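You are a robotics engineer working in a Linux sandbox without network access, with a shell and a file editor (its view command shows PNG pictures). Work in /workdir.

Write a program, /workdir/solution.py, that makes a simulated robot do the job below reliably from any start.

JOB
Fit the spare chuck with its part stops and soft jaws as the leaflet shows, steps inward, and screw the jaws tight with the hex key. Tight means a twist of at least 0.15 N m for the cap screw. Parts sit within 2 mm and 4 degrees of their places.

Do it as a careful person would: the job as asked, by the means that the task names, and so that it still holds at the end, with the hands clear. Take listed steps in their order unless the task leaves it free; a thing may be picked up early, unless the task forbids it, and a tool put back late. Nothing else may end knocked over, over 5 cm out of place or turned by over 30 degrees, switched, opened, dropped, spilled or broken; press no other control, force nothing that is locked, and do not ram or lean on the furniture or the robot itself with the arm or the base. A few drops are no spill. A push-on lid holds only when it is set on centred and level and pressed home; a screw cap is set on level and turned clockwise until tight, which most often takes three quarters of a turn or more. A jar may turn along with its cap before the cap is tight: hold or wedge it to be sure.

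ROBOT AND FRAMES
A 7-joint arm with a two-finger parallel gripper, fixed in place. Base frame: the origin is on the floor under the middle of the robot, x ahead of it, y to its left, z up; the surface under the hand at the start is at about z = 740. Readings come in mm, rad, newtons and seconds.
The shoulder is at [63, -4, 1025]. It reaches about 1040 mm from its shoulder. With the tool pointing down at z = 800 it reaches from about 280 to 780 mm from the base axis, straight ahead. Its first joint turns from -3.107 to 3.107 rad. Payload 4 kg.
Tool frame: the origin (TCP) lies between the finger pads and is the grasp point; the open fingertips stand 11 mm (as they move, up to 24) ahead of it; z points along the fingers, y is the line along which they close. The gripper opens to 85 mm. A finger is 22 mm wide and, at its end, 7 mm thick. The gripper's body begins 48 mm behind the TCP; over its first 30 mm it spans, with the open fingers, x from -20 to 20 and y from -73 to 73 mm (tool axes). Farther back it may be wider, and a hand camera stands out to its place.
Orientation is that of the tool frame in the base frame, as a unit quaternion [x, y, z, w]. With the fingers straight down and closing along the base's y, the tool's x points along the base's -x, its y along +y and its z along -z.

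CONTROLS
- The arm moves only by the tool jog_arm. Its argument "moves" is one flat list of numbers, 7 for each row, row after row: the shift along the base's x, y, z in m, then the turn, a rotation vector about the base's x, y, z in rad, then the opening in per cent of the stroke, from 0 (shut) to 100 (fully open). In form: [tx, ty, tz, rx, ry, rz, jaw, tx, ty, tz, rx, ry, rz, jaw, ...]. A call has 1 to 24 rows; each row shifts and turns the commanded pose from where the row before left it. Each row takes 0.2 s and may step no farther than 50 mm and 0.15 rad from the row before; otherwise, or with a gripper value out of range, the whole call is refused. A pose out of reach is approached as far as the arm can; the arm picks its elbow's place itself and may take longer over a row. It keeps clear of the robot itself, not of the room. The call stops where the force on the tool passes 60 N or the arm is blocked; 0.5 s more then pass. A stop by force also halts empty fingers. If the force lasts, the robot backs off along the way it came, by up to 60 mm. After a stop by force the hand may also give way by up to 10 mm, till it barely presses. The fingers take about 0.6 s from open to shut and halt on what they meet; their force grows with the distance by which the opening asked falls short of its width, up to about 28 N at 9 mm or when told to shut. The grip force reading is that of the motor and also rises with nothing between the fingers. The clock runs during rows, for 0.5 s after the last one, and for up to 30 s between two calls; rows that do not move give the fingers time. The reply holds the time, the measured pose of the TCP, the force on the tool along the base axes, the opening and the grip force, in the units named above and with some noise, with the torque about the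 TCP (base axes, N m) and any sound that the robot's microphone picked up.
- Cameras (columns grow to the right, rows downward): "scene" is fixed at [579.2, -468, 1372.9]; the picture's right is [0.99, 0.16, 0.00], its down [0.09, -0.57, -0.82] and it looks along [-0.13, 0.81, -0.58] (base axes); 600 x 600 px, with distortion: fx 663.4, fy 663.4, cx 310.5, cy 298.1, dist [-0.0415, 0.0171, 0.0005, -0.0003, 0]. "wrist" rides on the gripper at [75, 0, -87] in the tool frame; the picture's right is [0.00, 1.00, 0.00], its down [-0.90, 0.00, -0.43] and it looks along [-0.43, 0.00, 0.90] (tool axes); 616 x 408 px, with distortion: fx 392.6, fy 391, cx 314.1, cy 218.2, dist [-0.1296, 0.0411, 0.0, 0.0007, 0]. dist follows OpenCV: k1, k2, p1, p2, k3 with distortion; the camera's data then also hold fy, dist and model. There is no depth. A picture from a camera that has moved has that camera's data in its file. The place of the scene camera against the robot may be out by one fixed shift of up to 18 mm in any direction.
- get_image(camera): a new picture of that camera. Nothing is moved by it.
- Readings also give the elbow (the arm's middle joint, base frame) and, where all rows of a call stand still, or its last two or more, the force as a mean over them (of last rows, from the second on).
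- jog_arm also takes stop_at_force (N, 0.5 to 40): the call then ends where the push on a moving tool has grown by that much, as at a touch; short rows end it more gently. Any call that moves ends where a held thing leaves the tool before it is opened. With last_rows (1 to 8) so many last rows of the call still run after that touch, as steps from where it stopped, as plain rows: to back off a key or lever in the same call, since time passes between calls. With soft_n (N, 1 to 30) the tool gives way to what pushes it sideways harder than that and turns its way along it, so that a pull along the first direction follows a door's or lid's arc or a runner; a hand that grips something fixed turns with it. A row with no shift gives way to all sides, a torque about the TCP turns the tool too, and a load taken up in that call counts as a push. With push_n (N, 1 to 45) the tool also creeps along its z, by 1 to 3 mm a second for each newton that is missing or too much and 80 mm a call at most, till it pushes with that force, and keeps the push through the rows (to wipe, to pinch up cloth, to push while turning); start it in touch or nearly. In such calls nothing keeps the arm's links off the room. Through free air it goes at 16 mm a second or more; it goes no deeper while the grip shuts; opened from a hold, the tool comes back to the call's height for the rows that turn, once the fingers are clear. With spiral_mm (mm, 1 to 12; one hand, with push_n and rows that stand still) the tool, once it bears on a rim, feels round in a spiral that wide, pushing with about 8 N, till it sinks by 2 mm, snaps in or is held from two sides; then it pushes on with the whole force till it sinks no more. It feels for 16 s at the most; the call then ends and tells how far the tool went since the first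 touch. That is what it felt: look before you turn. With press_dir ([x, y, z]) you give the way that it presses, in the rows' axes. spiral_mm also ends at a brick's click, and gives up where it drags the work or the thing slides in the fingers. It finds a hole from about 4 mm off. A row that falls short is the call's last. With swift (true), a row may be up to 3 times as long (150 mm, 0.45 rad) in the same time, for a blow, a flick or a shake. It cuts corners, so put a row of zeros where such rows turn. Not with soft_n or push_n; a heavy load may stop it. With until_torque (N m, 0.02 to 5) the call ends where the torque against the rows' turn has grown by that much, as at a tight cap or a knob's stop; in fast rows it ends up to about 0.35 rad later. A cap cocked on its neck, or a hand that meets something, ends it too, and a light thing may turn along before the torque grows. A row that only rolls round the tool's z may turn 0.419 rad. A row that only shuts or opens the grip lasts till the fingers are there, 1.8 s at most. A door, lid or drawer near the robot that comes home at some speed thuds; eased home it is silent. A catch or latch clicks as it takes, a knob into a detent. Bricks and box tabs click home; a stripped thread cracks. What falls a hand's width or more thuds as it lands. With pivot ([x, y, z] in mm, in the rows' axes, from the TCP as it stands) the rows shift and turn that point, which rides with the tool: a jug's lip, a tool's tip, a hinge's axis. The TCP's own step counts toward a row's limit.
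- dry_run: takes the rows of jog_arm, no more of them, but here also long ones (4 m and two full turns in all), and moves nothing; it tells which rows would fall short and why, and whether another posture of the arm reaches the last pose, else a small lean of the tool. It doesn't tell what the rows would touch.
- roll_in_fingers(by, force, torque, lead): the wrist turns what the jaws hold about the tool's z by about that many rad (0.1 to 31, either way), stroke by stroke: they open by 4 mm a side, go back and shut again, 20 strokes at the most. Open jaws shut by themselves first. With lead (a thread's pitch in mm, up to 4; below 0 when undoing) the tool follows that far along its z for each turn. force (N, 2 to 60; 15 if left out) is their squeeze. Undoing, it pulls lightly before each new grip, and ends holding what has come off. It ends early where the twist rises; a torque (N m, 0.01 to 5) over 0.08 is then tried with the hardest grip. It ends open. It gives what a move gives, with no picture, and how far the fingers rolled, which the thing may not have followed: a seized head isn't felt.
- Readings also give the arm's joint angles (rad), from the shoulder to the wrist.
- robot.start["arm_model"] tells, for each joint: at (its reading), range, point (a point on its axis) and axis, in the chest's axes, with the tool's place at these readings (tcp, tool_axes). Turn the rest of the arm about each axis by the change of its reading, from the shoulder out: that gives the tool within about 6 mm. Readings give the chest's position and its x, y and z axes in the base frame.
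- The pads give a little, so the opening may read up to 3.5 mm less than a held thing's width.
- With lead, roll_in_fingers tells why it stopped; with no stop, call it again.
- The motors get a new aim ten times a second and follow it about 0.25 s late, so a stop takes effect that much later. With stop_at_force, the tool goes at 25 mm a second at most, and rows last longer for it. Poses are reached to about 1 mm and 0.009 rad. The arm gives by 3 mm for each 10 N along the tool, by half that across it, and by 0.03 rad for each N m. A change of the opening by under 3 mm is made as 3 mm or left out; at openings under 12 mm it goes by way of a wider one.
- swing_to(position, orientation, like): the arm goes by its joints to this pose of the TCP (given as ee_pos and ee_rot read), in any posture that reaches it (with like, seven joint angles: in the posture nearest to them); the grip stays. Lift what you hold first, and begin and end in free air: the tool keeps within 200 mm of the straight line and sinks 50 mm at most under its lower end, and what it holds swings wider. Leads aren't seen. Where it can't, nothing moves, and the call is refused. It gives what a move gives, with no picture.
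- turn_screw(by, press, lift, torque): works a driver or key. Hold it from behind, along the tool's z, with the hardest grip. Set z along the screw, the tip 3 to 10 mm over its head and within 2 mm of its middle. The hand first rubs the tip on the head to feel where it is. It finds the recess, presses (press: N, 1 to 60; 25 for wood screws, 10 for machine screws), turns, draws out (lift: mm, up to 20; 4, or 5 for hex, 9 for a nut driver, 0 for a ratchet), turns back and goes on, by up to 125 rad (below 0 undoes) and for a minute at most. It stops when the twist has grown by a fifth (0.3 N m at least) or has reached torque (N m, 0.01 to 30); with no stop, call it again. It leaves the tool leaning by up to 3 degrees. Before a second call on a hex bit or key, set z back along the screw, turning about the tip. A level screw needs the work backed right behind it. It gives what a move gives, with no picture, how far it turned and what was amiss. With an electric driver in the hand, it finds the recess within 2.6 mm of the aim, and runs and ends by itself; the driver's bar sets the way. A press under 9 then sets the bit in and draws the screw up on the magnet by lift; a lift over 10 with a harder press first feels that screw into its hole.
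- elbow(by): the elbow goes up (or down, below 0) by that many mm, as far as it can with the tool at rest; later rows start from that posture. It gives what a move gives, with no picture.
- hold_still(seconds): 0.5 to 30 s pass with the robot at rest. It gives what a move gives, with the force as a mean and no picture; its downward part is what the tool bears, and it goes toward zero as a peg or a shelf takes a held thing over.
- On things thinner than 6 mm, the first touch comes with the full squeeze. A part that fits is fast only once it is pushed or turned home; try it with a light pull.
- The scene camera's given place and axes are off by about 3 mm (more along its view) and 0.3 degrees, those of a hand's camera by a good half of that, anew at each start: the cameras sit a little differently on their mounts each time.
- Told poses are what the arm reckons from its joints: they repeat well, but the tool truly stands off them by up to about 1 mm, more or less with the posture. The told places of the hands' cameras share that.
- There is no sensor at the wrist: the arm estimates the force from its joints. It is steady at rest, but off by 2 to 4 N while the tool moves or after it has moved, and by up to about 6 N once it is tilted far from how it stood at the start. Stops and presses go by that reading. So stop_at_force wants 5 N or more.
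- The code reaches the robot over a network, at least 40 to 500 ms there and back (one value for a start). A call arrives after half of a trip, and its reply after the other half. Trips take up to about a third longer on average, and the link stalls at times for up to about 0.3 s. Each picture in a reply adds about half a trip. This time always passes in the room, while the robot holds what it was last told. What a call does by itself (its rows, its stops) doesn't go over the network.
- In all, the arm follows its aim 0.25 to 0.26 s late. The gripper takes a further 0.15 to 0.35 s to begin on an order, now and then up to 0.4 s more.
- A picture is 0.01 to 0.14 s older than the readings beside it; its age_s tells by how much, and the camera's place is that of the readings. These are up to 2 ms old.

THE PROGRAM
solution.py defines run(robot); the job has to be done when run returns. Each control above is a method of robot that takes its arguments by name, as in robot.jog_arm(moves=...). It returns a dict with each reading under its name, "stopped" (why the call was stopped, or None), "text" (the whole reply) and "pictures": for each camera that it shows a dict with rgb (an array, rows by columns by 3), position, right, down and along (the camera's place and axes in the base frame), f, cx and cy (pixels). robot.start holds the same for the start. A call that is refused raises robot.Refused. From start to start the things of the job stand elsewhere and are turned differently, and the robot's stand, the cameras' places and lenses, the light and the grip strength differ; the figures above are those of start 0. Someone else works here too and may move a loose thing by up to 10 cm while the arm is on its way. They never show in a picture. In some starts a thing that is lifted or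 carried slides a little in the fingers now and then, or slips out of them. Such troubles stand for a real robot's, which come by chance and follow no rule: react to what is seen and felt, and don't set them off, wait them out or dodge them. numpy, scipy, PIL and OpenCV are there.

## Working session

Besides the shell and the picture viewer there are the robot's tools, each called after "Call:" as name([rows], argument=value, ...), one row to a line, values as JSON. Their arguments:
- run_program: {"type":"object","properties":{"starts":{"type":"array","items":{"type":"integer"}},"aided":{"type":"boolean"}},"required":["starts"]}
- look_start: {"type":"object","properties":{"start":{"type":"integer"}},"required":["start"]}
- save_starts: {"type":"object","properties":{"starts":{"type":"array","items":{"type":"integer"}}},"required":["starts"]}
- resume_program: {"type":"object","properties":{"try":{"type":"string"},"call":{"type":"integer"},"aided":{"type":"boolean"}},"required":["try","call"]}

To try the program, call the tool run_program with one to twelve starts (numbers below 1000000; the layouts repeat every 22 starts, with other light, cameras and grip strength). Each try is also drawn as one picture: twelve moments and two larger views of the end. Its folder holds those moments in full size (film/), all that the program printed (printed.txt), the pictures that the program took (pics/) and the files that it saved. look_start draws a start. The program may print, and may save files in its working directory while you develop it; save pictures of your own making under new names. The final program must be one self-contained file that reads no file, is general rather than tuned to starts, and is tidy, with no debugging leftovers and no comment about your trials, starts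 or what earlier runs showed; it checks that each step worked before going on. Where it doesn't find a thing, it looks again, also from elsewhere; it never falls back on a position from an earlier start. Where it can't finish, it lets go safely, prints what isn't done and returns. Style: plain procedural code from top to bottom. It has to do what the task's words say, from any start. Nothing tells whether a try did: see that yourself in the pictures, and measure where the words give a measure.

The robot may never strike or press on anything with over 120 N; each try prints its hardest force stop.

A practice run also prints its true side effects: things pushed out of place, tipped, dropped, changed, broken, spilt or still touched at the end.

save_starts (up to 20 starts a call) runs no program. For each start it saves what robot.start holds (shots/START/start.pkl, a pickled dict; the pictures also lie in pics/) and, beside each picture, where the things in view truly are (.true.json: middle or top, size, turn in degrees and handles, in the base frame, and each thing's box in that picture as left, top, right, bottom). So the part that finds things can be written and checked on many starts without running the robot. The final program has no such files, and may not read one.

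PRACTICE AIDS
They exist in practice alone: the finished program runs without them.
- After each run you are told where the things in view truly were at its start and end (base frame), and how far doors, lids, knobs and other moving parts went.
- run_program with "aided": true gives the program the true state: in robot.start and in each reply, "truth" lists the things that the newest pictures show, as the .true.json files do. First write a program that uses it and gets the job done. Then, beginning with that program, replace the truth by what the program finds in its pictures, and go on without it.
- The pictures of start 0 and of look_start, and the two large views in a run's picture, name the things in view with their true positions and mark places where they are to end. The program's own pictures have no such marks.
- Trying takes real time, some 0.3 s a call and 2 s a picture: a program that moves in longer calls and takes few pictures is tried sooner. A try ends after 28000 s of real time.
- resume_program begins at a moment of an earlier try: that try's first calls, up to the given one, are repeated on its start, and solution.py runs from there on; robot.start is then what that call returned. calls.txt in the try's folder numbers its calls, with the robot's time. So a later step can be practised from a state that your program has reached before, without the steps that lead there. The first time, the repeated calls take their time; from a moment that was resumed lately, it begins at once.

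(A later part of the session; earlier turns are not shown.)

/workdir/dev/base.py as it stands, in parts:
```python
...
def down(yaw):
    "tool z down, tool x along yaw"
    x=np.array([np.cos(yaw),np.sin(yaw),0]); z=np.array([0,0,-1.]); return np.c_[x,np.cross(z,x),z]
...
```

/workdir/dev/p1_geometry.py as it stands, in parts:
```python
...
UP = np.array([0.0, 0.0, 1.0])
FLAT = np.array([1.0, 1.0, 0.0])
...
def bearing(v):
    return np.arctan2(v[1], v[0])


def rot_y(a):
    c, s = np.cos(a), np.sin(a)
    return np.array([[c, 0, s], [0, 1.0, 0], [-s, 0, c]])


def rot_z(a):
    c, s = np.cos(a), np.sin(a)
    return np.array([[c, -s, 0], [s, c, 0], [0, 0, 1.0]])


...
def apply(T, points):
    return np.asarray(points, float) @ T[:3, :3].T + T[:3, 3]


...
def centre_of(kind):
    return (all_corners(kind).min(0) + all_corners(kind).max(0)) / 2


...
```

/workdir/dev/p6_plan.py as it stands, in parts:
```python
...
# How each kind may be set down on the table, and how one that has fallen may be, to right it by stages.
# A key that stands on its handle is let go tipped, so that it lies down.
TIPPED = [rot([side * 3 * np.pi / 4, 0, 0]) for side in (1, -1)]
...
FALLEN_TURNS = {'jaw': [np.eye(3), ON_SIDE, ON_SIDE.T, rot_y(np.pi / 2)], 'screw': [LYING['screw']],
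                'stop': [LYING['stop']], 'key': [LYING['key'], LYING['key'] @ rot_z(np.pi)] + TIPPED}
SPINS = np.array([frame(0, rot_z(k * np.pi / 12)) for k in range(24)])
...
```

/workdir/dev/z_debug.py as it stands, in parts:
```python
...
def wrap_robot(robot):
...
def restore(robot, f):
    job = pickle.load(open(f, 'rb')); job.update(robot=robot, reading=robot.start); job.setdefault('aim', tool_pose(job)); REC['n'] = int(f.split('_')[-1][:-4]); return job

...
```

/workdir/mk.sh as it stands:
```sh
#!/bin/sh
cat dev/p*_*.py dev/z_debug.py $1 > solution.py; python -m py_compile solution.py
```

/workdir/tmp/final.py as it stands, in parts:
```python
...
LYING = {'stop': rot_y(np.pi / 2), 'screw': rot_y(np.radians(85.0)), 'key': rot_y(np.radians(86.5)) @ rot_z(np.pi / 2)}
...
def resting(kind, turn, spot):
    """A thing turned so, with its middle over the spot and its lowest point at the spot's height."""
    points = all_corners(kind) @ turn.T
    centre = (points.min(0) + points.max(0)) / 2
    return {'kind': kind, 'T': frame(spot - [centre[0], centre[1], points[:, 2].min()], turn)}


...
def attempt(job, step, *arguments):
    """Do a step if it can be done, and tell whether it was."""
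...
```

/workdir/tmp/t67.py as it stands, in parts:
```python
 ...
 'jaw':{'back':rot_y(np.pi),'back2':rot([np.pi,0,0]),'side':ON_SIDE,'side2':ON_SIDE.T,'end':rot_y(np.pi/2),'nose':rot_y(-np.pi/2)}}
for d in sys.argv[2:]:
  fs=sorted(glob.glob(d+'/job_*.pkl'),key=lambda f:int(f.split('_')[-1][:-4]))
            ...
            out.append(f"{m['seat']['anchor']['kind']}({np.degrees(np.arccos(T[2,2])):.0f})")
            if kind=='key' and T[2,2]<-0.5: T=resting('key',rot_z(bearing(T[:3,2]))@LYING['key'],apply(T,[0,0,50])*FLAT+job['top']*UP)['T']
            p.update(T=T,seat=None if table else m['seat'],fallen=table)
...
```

```bash
cd /workdir; python - <<'EOF'
p='dev/p6_plan.py'; s=open(p).read()
s=s.replace("# A key that stands on its handle is let go tipped, so that it lies down.","# A stop or the key that stands upside down is let go tipped, so that it lies down.")
s=s.replace("'stop': [LYING['stop']], 'key': [LYING['key'], LYING['key'] @ rot_z(np.pi)] + TIPPED}","'stop': [LYING['stop'], TIPPED[0]], 'key': [LYING['key'], LYING['key'] @ rot_z(np.pi)] + TIPPED}")
open(p,'w').write(s)
s=open('tmp/t67.py').read()
s=s.replace("if kind=='key' and T[2,2]<-0.5: T=resting('key',rot_z(bearing(T[:3,2]))@LYING['key'],apply(T,[0,0,50])*FLAT+job['top']*UP)['T']","if kind in('key','stop') and T[2,2]<-0.5: T=resting(kind,rot_z(bearing(T[:3,2]))@LYING[kind],apply(T,centre_of(kind))*FLAT+job['top']*UP)['T']")
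s=s.replace("for d in sys.argv[2:]:","POSES={'stop':{'h1':rot_y(np.pi),'h2':rot_y(np.pi),'lying':LYING['stop']},'key':{'h':rot_y(np.pi)}}\nfor d in sys.argv[2:]:")
open('tmp/t68.py','w').write(s)
EOF
(OMP_NUM_THREADS=1 python tmp/t68.py 3 runs/031_start67 runs/031_start62 runs/031_start66 > tmp/o1.txt 2>&1 &  OMP_NUM_THREADS=1 python tmp/t68.py 4 runs/031_start74 runs/028_start59 runs/028_start46 > tmp/o2.txt 2>&1; wait); cat tmp/o1.txt tmp/o2.txt; echo; grep -nE "MOVE|LIFT|DRAG|PUT DOWN|PRINT|examined|gone|found|placed|sunk" runs/031_start74/log.txt | grep -B9 -A6 "did not stay" | cut -c1-200; grep -B12 "not caught" runs/031_start66/log.txt | grep -v "picture" | sed -e 's/ q\[[^]]*\]//' | cut -c1-200; grep -A2 "not caught" runs/031_start66/log.txt | tail -1 | cut -c1-100; grep -E "examined|gone" runs/031_start66/log.txt | cut -c1-180
```

```text
start67 stop h1 453 table(135) OK 5 
start67 stop h2 560 table(135) OK 5 
start67 stop lying 775 OK 1 
start67 key h 684 table(135) screw block(7) OK 6 
start62 stop h1 662 table(135) OK 5 
start62 stop h2 483 table(135) OK 5 
start62 stop lying 549 OK 1 
start62 key h 464 table(135) key block(0) OK 6 
start66 stop h1 537 table(135) OK 5 
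start66 stop h2 620 table(135) OK 5 
start66 stop lying 685 OK 7 
start66 key h 443 table(135) screw block(7) OK 6 
start74 stop h1 428 table(135) OK 5 
start74 stop h2 622 table(135) OK 4 
start74 stop lying 656 OK 1 
start74 key h 570 table(135) key block(0) OK 7 
start59 stop h1 534 table(135) OK 6 
start59 stop h2 448 table(135) OK 5 
start59 stop lying 683 OK 1 
start59 key h 681 table(135) screw block(7) OK 6 
start46 stop h1 438 table(135) OK 7 
start46 stop h2 669 table(135) OK 5 
start46 stop lying 677 OK 1 
start46 key h 647 table(135) screw block(7) OK 6 

1224:  sunk 9 [ 2.92  0.13 35.94]
1234:  sunk 0 [ 0.28  2.22 34.59]
1241:  sunk 1 [ 1.08  0.79 33.64]
1245:  sunk 2 [ 0.94  2.74 32.62]
1249:  sunk 3 [-0.23  1.16 31.23]
1253:  sunk 4 [ 1.    3.01 29.36]
1260:  sunk 5 [-0.17  2.98 27.4 ]
1264:  sunk 6 [-2.29  0.4  -0.11]
1270:  placed [ 1.33 -1.82  0.06] 0.59 key mid [648.3  271.65 793.26] yaw -26.6 tilt 1.7 score 0.00
1271:PRINT trouble: the key did not stay in its place
1283:  gone key mid [648.28 270.94 792.84] yaw -32.8 tilt 2.8 score 0.12
1295:  examined key mid [626.93 243.73 793.32] yaw -33.4 tilt 90.0 score 0.98 TRUE [628.0, 244.0, 794.0] yaw 147.0 tilt 90 z [786.0, 802.0] False
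1296:  found key mid [626.93 243.73 793.32] yaw -33.4 tilt 90.0 score 0.98 TRUE [628.0, 244.0, 794.0] yaw 147.0 tilt 90 z [786.0, 802.0]
1298:MOVE key   r578 cost 5.6 w70 hc1.5 | take c1.1 lean 0 open 84 span 660 | put c3.0 lean 90 open 84 span 466 -> key block
1324:  sunk 0 [ 0.41  0.69 -0.84]
1330:  placed [ 0.69 -0.84 -0.02] 0.73 key mid [647.63 270.21 793.18] yaw -30.8 tilt 1.8 score 0.91 TRUE [649.0, 271.0, 793.0] yaw 150.0 tilt 0 z [746.0, 841.0]
#268 t552.2 jog_arm {'moves': '1 rows'} -> [546.6, 389.4, 854.9] w21.4 F[2.0, 2.2, -0.3] T[-0.06, -0.23, -0.31] 
#269 t553.9 swing_to {'position': [545.63, 390.39, 945.36]} -> [545.9, 390.3, 945.9] w21.4 F[1.5, 2.7, 0.5] T[0.07, -0.29, -0.55] 
#270 t556.8 swing_to {'position': [537.59, 213.49, 881.83]} -> [537.8, 213.5, 882.5] w21.4 F[1.7, 1.5, -0.1] T[-0.01, 0.05, -0.22] 
#271 t559.9 swing_to {'position': [486.82, 199.29, 926.05]} -> [486.7, 198.8, 926.1] w21.4 F[-1.0, -0.7, 0.1] T[0.1, -0.3, -0.05] 
#272 t561.6 swing_to {'position': [487.56, 197.43, 836.05]} -> [487.5, 197.5, 836.1] w21.4 F[0.0, 0.0, 1.8] T[-0.03, -0.24, 0.29] 
  seen [-0.39  0.13 -0.  ] 1.0 screw mid [488.3  213.49 745.34] yaw 85.9 tilt 85.0 score 0.96 TRUE [489.0, 213.0, 745.0] yaw -165.0 tilt 85 z [735.0, 755.0]
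#275 t566.5 jog_arm {'moves': '12 rows', 'stop_at_force': 7.0} -> [488.0, 201.3, 784.5] w21.4 F[-0.3, -1.1, 2.6] T[0.02, -0.09, -0.11] 
  seen [ 0.14  0.06 -0.  ] 1.0 screw mid [488.43 213.55 745.34] yaw 86.0 tilt 85.0 score 0.92 TRUE [489.0, 213.0, 745.0] yaw -165.0 tilt 85 z [735.0, 755.0]
#278 t570.7 jog_arm {'moves': '8 rows', 'stop_at_force': 7.0} -> [486.8, 203.0, 766.3] w21.4 F[0.1, 0.1, 0.3] T[-0.1, -0.17, -0.04] 
#279 t572.1 jog_arm {'moves': '1 rows'} -> [489.2, 203.4, 770.9] w0.0 F[0.4, -1.3, 8.0] T[0.03, -0.1, -0.05] 
PRINT trouble: the screw was not caught
#280 t573.9 jog_arm {'moves': '1 rows'} -> [489.3, 203.2, 771.4] w8.2 F[0.6, -0.2, 1.0] T[-0.07, -0.
```

```bash
cd /workdir; sed -n '1060,1272p' runs/031_start74/log.txt | grep -E "MOVE|LIFT|DRAG|PUT DOWN|PRINT|examined|gone|found|placed|sunk|  grip|key mid|anchor" | cut -c1-190; grep -n "MOVE screw" runs/031_start66/log.txt | cut -c1-150
```

```text
  grip 1 [-0.19  0.12 -0.68] -0.8 tip [1.37 0.52 0.68] [0.49 0.83] 0.87
    key mid [444.55 310.49 910.73] yaw 102.6 tilt 0.4 score 0.96 TRUE [445.0, 310.0, 912.0] yaw -77.0 tilt 0 z [864.0, 959.0]
  anchor chuck [0.47 0.17 0.06] 0.73 0.71
  grip 1 [ 0.15 -0.02 -0.12] -0.0 tip [-0.13  0.03  0.12] [0.95 0.83] 0.86
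    key mid [444.39 310.35 909.14] yaw 102.9 tilt 0.2 score 0.96 TRUE [444.0, 310.0, 910.0] yaw -77.0 tilt 1 z [862.0, 958.0]
  anchor chuck [0.54 0.18 0.2 ] 0.75 0.73
  grip 36 [0.07 0.03 2.83] 0.6 tip [-0.86 -0.23 -2.83] [0.31 0.82] 0.76
    key mid [444.51 311.36 905.8 ] yaw 102.9 tilt 0.6 score 0.96 TRUE [445.0, 311.0, 907.0] yaw -77.0 tilt 1 z [859.0, 955.0]
  anchor chuck [0.42 0.43 0.01] 0.73 0.75
MOVE key   r494 cost 1.1 w69.4 hc0 | take c1.1 lean 5 open 83.4 span 681 | put c1.1 lean 5 open 83.4 span 681 -> key block
PRINT trouble: the key slipped
  guess key mid [587.85 282.27 793.54] yaw -108.2 tilt 90.1 score 1.04 TRUE [589.0, 282.0, 794.0] yaw 72.0 tilt 90 z [786.0, 802.0]
  examined key mid [587.95 282.2  793.13] yaw -108.1 tilt 89.9 score 0.98 TRUE [589.0, 282.0, 794.0] yaw 72.0 tilt 90 z [786.0, 802.0] False
  found key mid [587.95 282.2  793.13] yaw -108.1 tilt 89.9 score 0.98 TRUE [589.0, 282.0, 794.0] yaw 72.0 tilt 90 z [786.0, 802.0]
MOVE key   r567 cost 5.6 w70 hc1.5 | take c1.1 lean 0 open 84 span 637 | put c3.0 lean 90 open 84 span 466 -> key block
  seen [0.13 0.33 0.  ] 1.0 key mid [588.06 282.47 793.13] yaw -108.2 tilt 89.9 score 0.92 TRUE [589.0, 282.0, 794.0] yaw 72.0 tilt 90 z [786.0, 802.0]
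  seen [0.12 0.09 0.  ] 0.82 key mid [588.18 282.56 793.13] yaw -108.2 tilt 89.9 score 0.96 TRUE [589.0, 282.0, 794.0] yaw 72.0 tilt 90 z [786.0, 802.0]
  grip 4 [ 1.22 -0.03 12.7 ] 1.6 tip [  1.65   3.22 -12.66] [0.08 0.51] 0.82
    key mid [648.68 274.79 842.35] yaw -30.3 tilt 1.8 score 0.98 TRUE [649.0, 274.0, 843.0] yaw 150.0 tilt 1 z [796.0, 891.0]
  anchor key block [0. 0. 0.] 0.0 0.0
  sunk 0 [ 0.99  0.76 39.34]
  grip 1 [-0.5  -0.34 -0.13] 0.9 tip [0.06 0.98 0.15] [0.77 0.59] 0.9
    key mid [648.13 272.81 832.7 ] yaw -29.8 tilt 1.2 score 0.98 TRUE [648.0, 270.0, 833.0] yaw 150.0 tilt 4 z [785.0, 881.0]
  sunk 1 [ 1.88  1.58 39.15]
  sunk 2 [-0.3   1.67 39.08]
  sunk 3 [-0.45 -0.16 38.6 ]
  sunk 4 [ 0.61  2.02 38.39]
  grip 9 [-1.72  0.21 -0.88] 1.0 tip [ 0.12 -0.4   0.9 ] [0.26 0.56] 0.78
    key mid [647.92 272.78 832.51] yaw -30.1 tilt 0.9 score 0.98 TRUE [645.0, 267.0, 833.0] yaw 150.0 tilt 11 z [785.0, 881.0]
  sunk 5 [-0.2   3.09 38.67]
  sunk 6 [-1.34  1.92 38.05]
  sunk 7 [-0.66  0.5  37.24]
  sunk 8 [ 1.91 -0.89 36.51]
  grip 1 [-0.41 -0.15  0.39] -1.0 tip [-1.19 -1.52 -0.37] [0.36 0.55] 0.9
    key mid [647.75 269.53 829.11] yaw -29.9 tilt 1.2 score 0.98 TRUE [643.0, 260.0, 832.0] yaw 150.0 tilt 19 z [784.0, 880.0]
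  sunk 9 [ 2.92  0.13 35.94]
  grip 1 [-0.22  0.16  0.05] -0.8 tip [-0.66 -1.3  -0.04] [0.85 0.56] 0.9
    key mid [646.7  271.43 854.87] yaw -29.8 tilt 0.9 score 0.98 TRUE [642.0, 262.0, 858.0] yaw 150.0 tilt 19 z [810.0, 905.0]
  anchor key block [0. 0. 0.] 0.0 0.0
  sunk 0 [ 0.28  2.22 34.59]
  grip 1 [-0.34  0.13  0.39] -0.6 tip [-0.4  -1.25 -0.38] [0.38 0.55] 0.86
    key mid [647.5  272.03 827.23] yaw -30.2 tilt 0.7 score 0.98 TRUE [642.0, 261.0, 831.0] yaw 150.0 tilt 21 z [784.0, 878.0]
  sunk 1 [ 1.08  0.79 33.64]
  sunk 2 [ 0.94  2.74 32.62]
  sunk 3 [-0.23  1.16 31.23]
  sunk 4 [ 1.    3.01 29.36]
  grip 36 [-0.35 -0.01  0.73] -0.9 tip [-1.01 -1.46 -0.73] [0.16 0.54] 0.72
    key mid [648.32 273.25 821.78] yaw -29.9 tilt 0.6 score 0.98 TRUE [640.0, 257.0, 829.0] yaw 150.0 tilt 29 z [783.0, 875.0]
  sunk 5 [-0.17  2.98 27.4 ]
  sunk 6 [-2.29  0.4  -0.11]
  anchor key block [ 1.11 -1.31  0.05] 0.68 0.81
  placed [ 1.33 -1.82  0.06] 0.59 key mid [648.3  271.65 793.26] yaw -26.6 tilt 1.7 score 0.00
PRINT trouble: the key did not stay in its place
249:MOVE screw r701 cost 3.2 w13 hc0.7 | take c2.1 lean 55 open 27 span 404 | put c0.4 lean 30 open 27 span 455 -> chuck
285:MOVE screw r532 cost 3.5 w13 hc0.5 | take c0.0 lean 5 open 27 span 525 | put c3.0 lean 90 open 27 span 664 -> chuck
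316:MOVE screw r468 cost 8.2 w7.4 hc5.5 | take c0.1 lean 5 open 21.4 span 464 | put c0.0 lean 5 open 21.4 span 463 -> table
349:MOVE screw r467 cost 8.2 w7.4 hc5.5 | take c0.1 lean 5 open 21.4 span 463 | put c0.0 lean 5 open 21.4 span 463 -> table
374:MOVE screw r464 cost 2.6 w13 hc0.7 | take c1.5 lean 55 open 27 span 615 | put c0.4 lean 30 open 27 span 586 -> chuck
```

```bash
cd /workdir; sed -n '613p' runs/031_start67/log.txt; n=$(sed -n '613p' runs/031_start67/log.txt | cut -d' ' -f2); cat > tmp/r_key.py <<EOF


def run(robot):
    robot = wrap_robot(robot)
    job = restore(robot, '/workdir/runs/031_start67/job_$n.pkl')
    attempt(job, persist, return_key)
EOF
./mk.sh tmp/r_key.py
```

```text
MILESTONE 539
```

```bash
cd /workdir; ls; ls dev; wc -l dev/*; cat mk.sh; cat final.py; cat tmp/r_key.py
```

```text
__pycache__
data
dev
final.py
lg.sh
mk.sh
pics
runs
shots
solution.py
start0
tmp
base.py
kin0.py
p0_head.py
p1_geometry.py
p2_vision.py
p3_find.py
p3_tumble.py
p4_arm.py
p5_survey.py
p6_plan.py
p7_handle.py
p8_screw.py
p9_job.py
vis.py
z_debug.py
    56 dev/base.py
    27 dev/kin0.py
    13 dev/p0_head.py
   192 dev/p1_geometry.py
   322 dev/p2_vision.py
   160 dev/p3_find.py
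   138 dev/p3_tumble.py
   213 dev/p4_arm.py
    72 dev/p5_survey.py
   227 dev/p6_plan.py
   382 dev/p7_handle.py
    86 dev/p8_screw.py
   115 dev/p9_job.py
    31 dev/vis.py
    52 dev/z_debug.py
  2086 total
#!/bin/sh
cat dev/p*_*.py dev/z_debug.py $1 > solution.py; python -m py_compile solution.py
"""Build the final solution.py from the dev parts, without the logging hooks."""
import glob, re, sys
text = ''.join(open(f).read() for f in sorted(glob.glob('/workdir/dev/p[0-9]_*.py')))
lines = [l for l in text.split('\n') if not re.match(r"\s*(if on_chuck\(thing\): )?(log|note|milestone|tr)\(|\s*robot = wrap_robot", l)]
text = '\n'.join(lines).replace("except RuntimeError as trouble:\n            if not job['held']", "except RuntimeError:\n            if not job['held']")
open(sys.argv[1], 'w').write(text)


def run(robot):
    robot = wrap_robot(robot)
    job = restore(robot, '/workdir/runs/031_start67/job_539.pkl')
    attempt(job, persist, return_key)
```

Call:
resume_program(try="031_start67", call=539, aided=true)

```text
start 67: the program ran to its end; ended at 1418 s after 97 calls; force stops 0; side effects: none; picture: runs/032_start67/film.png
truly, at the start (base frame, mm): part stop middle [449.0, 71.0, 760.0], turned 45.0 degrees; soft jaw middle [605.0, 267.0, 755.0], turned 123.0 degrees; part stop middle [528.0, 433.0, 760.0], turned -66.0 degrees; soft jaw middle [389.0, 360.0, 755.0], turned 54.0 degrees; part stop middle [509.0, 380.0, 760.0], turned 175.0 degrees; soft jaw middle [528.0, 5.0, 755.0], turned 171.0 degrees; cap screw middle [590.0, -39.0, 745.0], turned 166.0 degrees; cap screw middle [643.0, -83.0, 745.0], turned -72.0 degrees; cap screw middle [722.0, -142.0, 745.0], turned -10.0 degrees; screw block middle [827.0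, -162.0, 753.0], turned -45.0 degrees; stop block middle [474.0, 191.0, 751.0], turned -45.0 degrees
truly, at the end (base frame, mm): part stop middle [689.0, 53.0, 808.0], turned 10.0 degrees; soft jaw middle [752.0, 115.0, 822.0], turned 45.0 degrees; part stop middle [705.0, 112.0, 808.0], turned -127.0 degrees; soft jaw middle [728.0, 27.0, 822.0], turned -75.0 degrees; part stop middle [748.0, 69.0, 808.0], turned -43.0 degrees; soft jaw middle [663.0, 92.0, 822.0], turned 165.0 degrees; cap screw middle [664.0, 91.0, 826.0], turned -120.0 degrees; cap screw middle [751.0, 115.0, 826.0], turned 117.0 degrees; hex key middle [989.0, -23.0, 793.0], turned -24.0 degrees; key block middle [989.0, -23.0, 763.0], turned -24.0 degrees; screw block middle [826.0, -163.0, 753.0], turned -44.0 degrees; leaflet middle [853.0, 277.0, 873.0], turned -60.0 degrees; steel parts dish middle [1315.0, -28.0, 761.0], turned -45.0 degrees
trouble: the fingers met something
```

```bash
cd /workdir; grep -E "MOVE|LIFT|DRAG|PUT DOWN|PRINT|guess|examined|gone|sunk|  grip|twists|trouble" runs/032_start67/log.txt | head -50; cat runs/032_start67/printed.txt | tail
```

```text
MOVE key   r550 cost 39.4 w70 hc1.5 | take c0.9 lean 45 open 84 span 583 | put c0.0 lean 0 open 84 span 571 -> table
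PRINT trouble: the fingers met something
  guess key mid [688.87 -64.08 747.49] yaw 96.6 tilt 89.7 score 0.95 TRUE [688.0, -64.0, 748.0] yaw 96.0 tilt 90 z [740.0, 756.0]
  examined key mid [688.73 -63.98 747.77] yaw -83.5 tilt 90.1 score 0.90 TRUE [688.0, -64.0, 748.0] yaw 96.0 tilt 90 z [740.0, 756.0] False
MOVE key   r678 cost 7.5 w70 hc1.5 | take c0.7 lean 30 open 84 span 445 | put c1.8 lean 61 open 84 span 693 -> screw block
  grip 36 [ 0.62 -0.33  2.73] -2.5 tip [ 1.77  2.62 -2.59] [0.51 0.88] 0.74
  sunk 0 [ 0.12  0.05 -1.05]
MOVE key   r746 cost 3.5 w16 hc0 | take c2.0 lean 66 open 30 span 469 | put c1.5 lean 60 open 30 span 680 -> key block
  grip 1 [-0.04 -0.04 -0.27] 0.0 tip [-0.02  0.04  0.27] [1.   0.29] 0.99
  sunk 0 [-0.29  0.36  0.26]
trouble: the fingers met something
```

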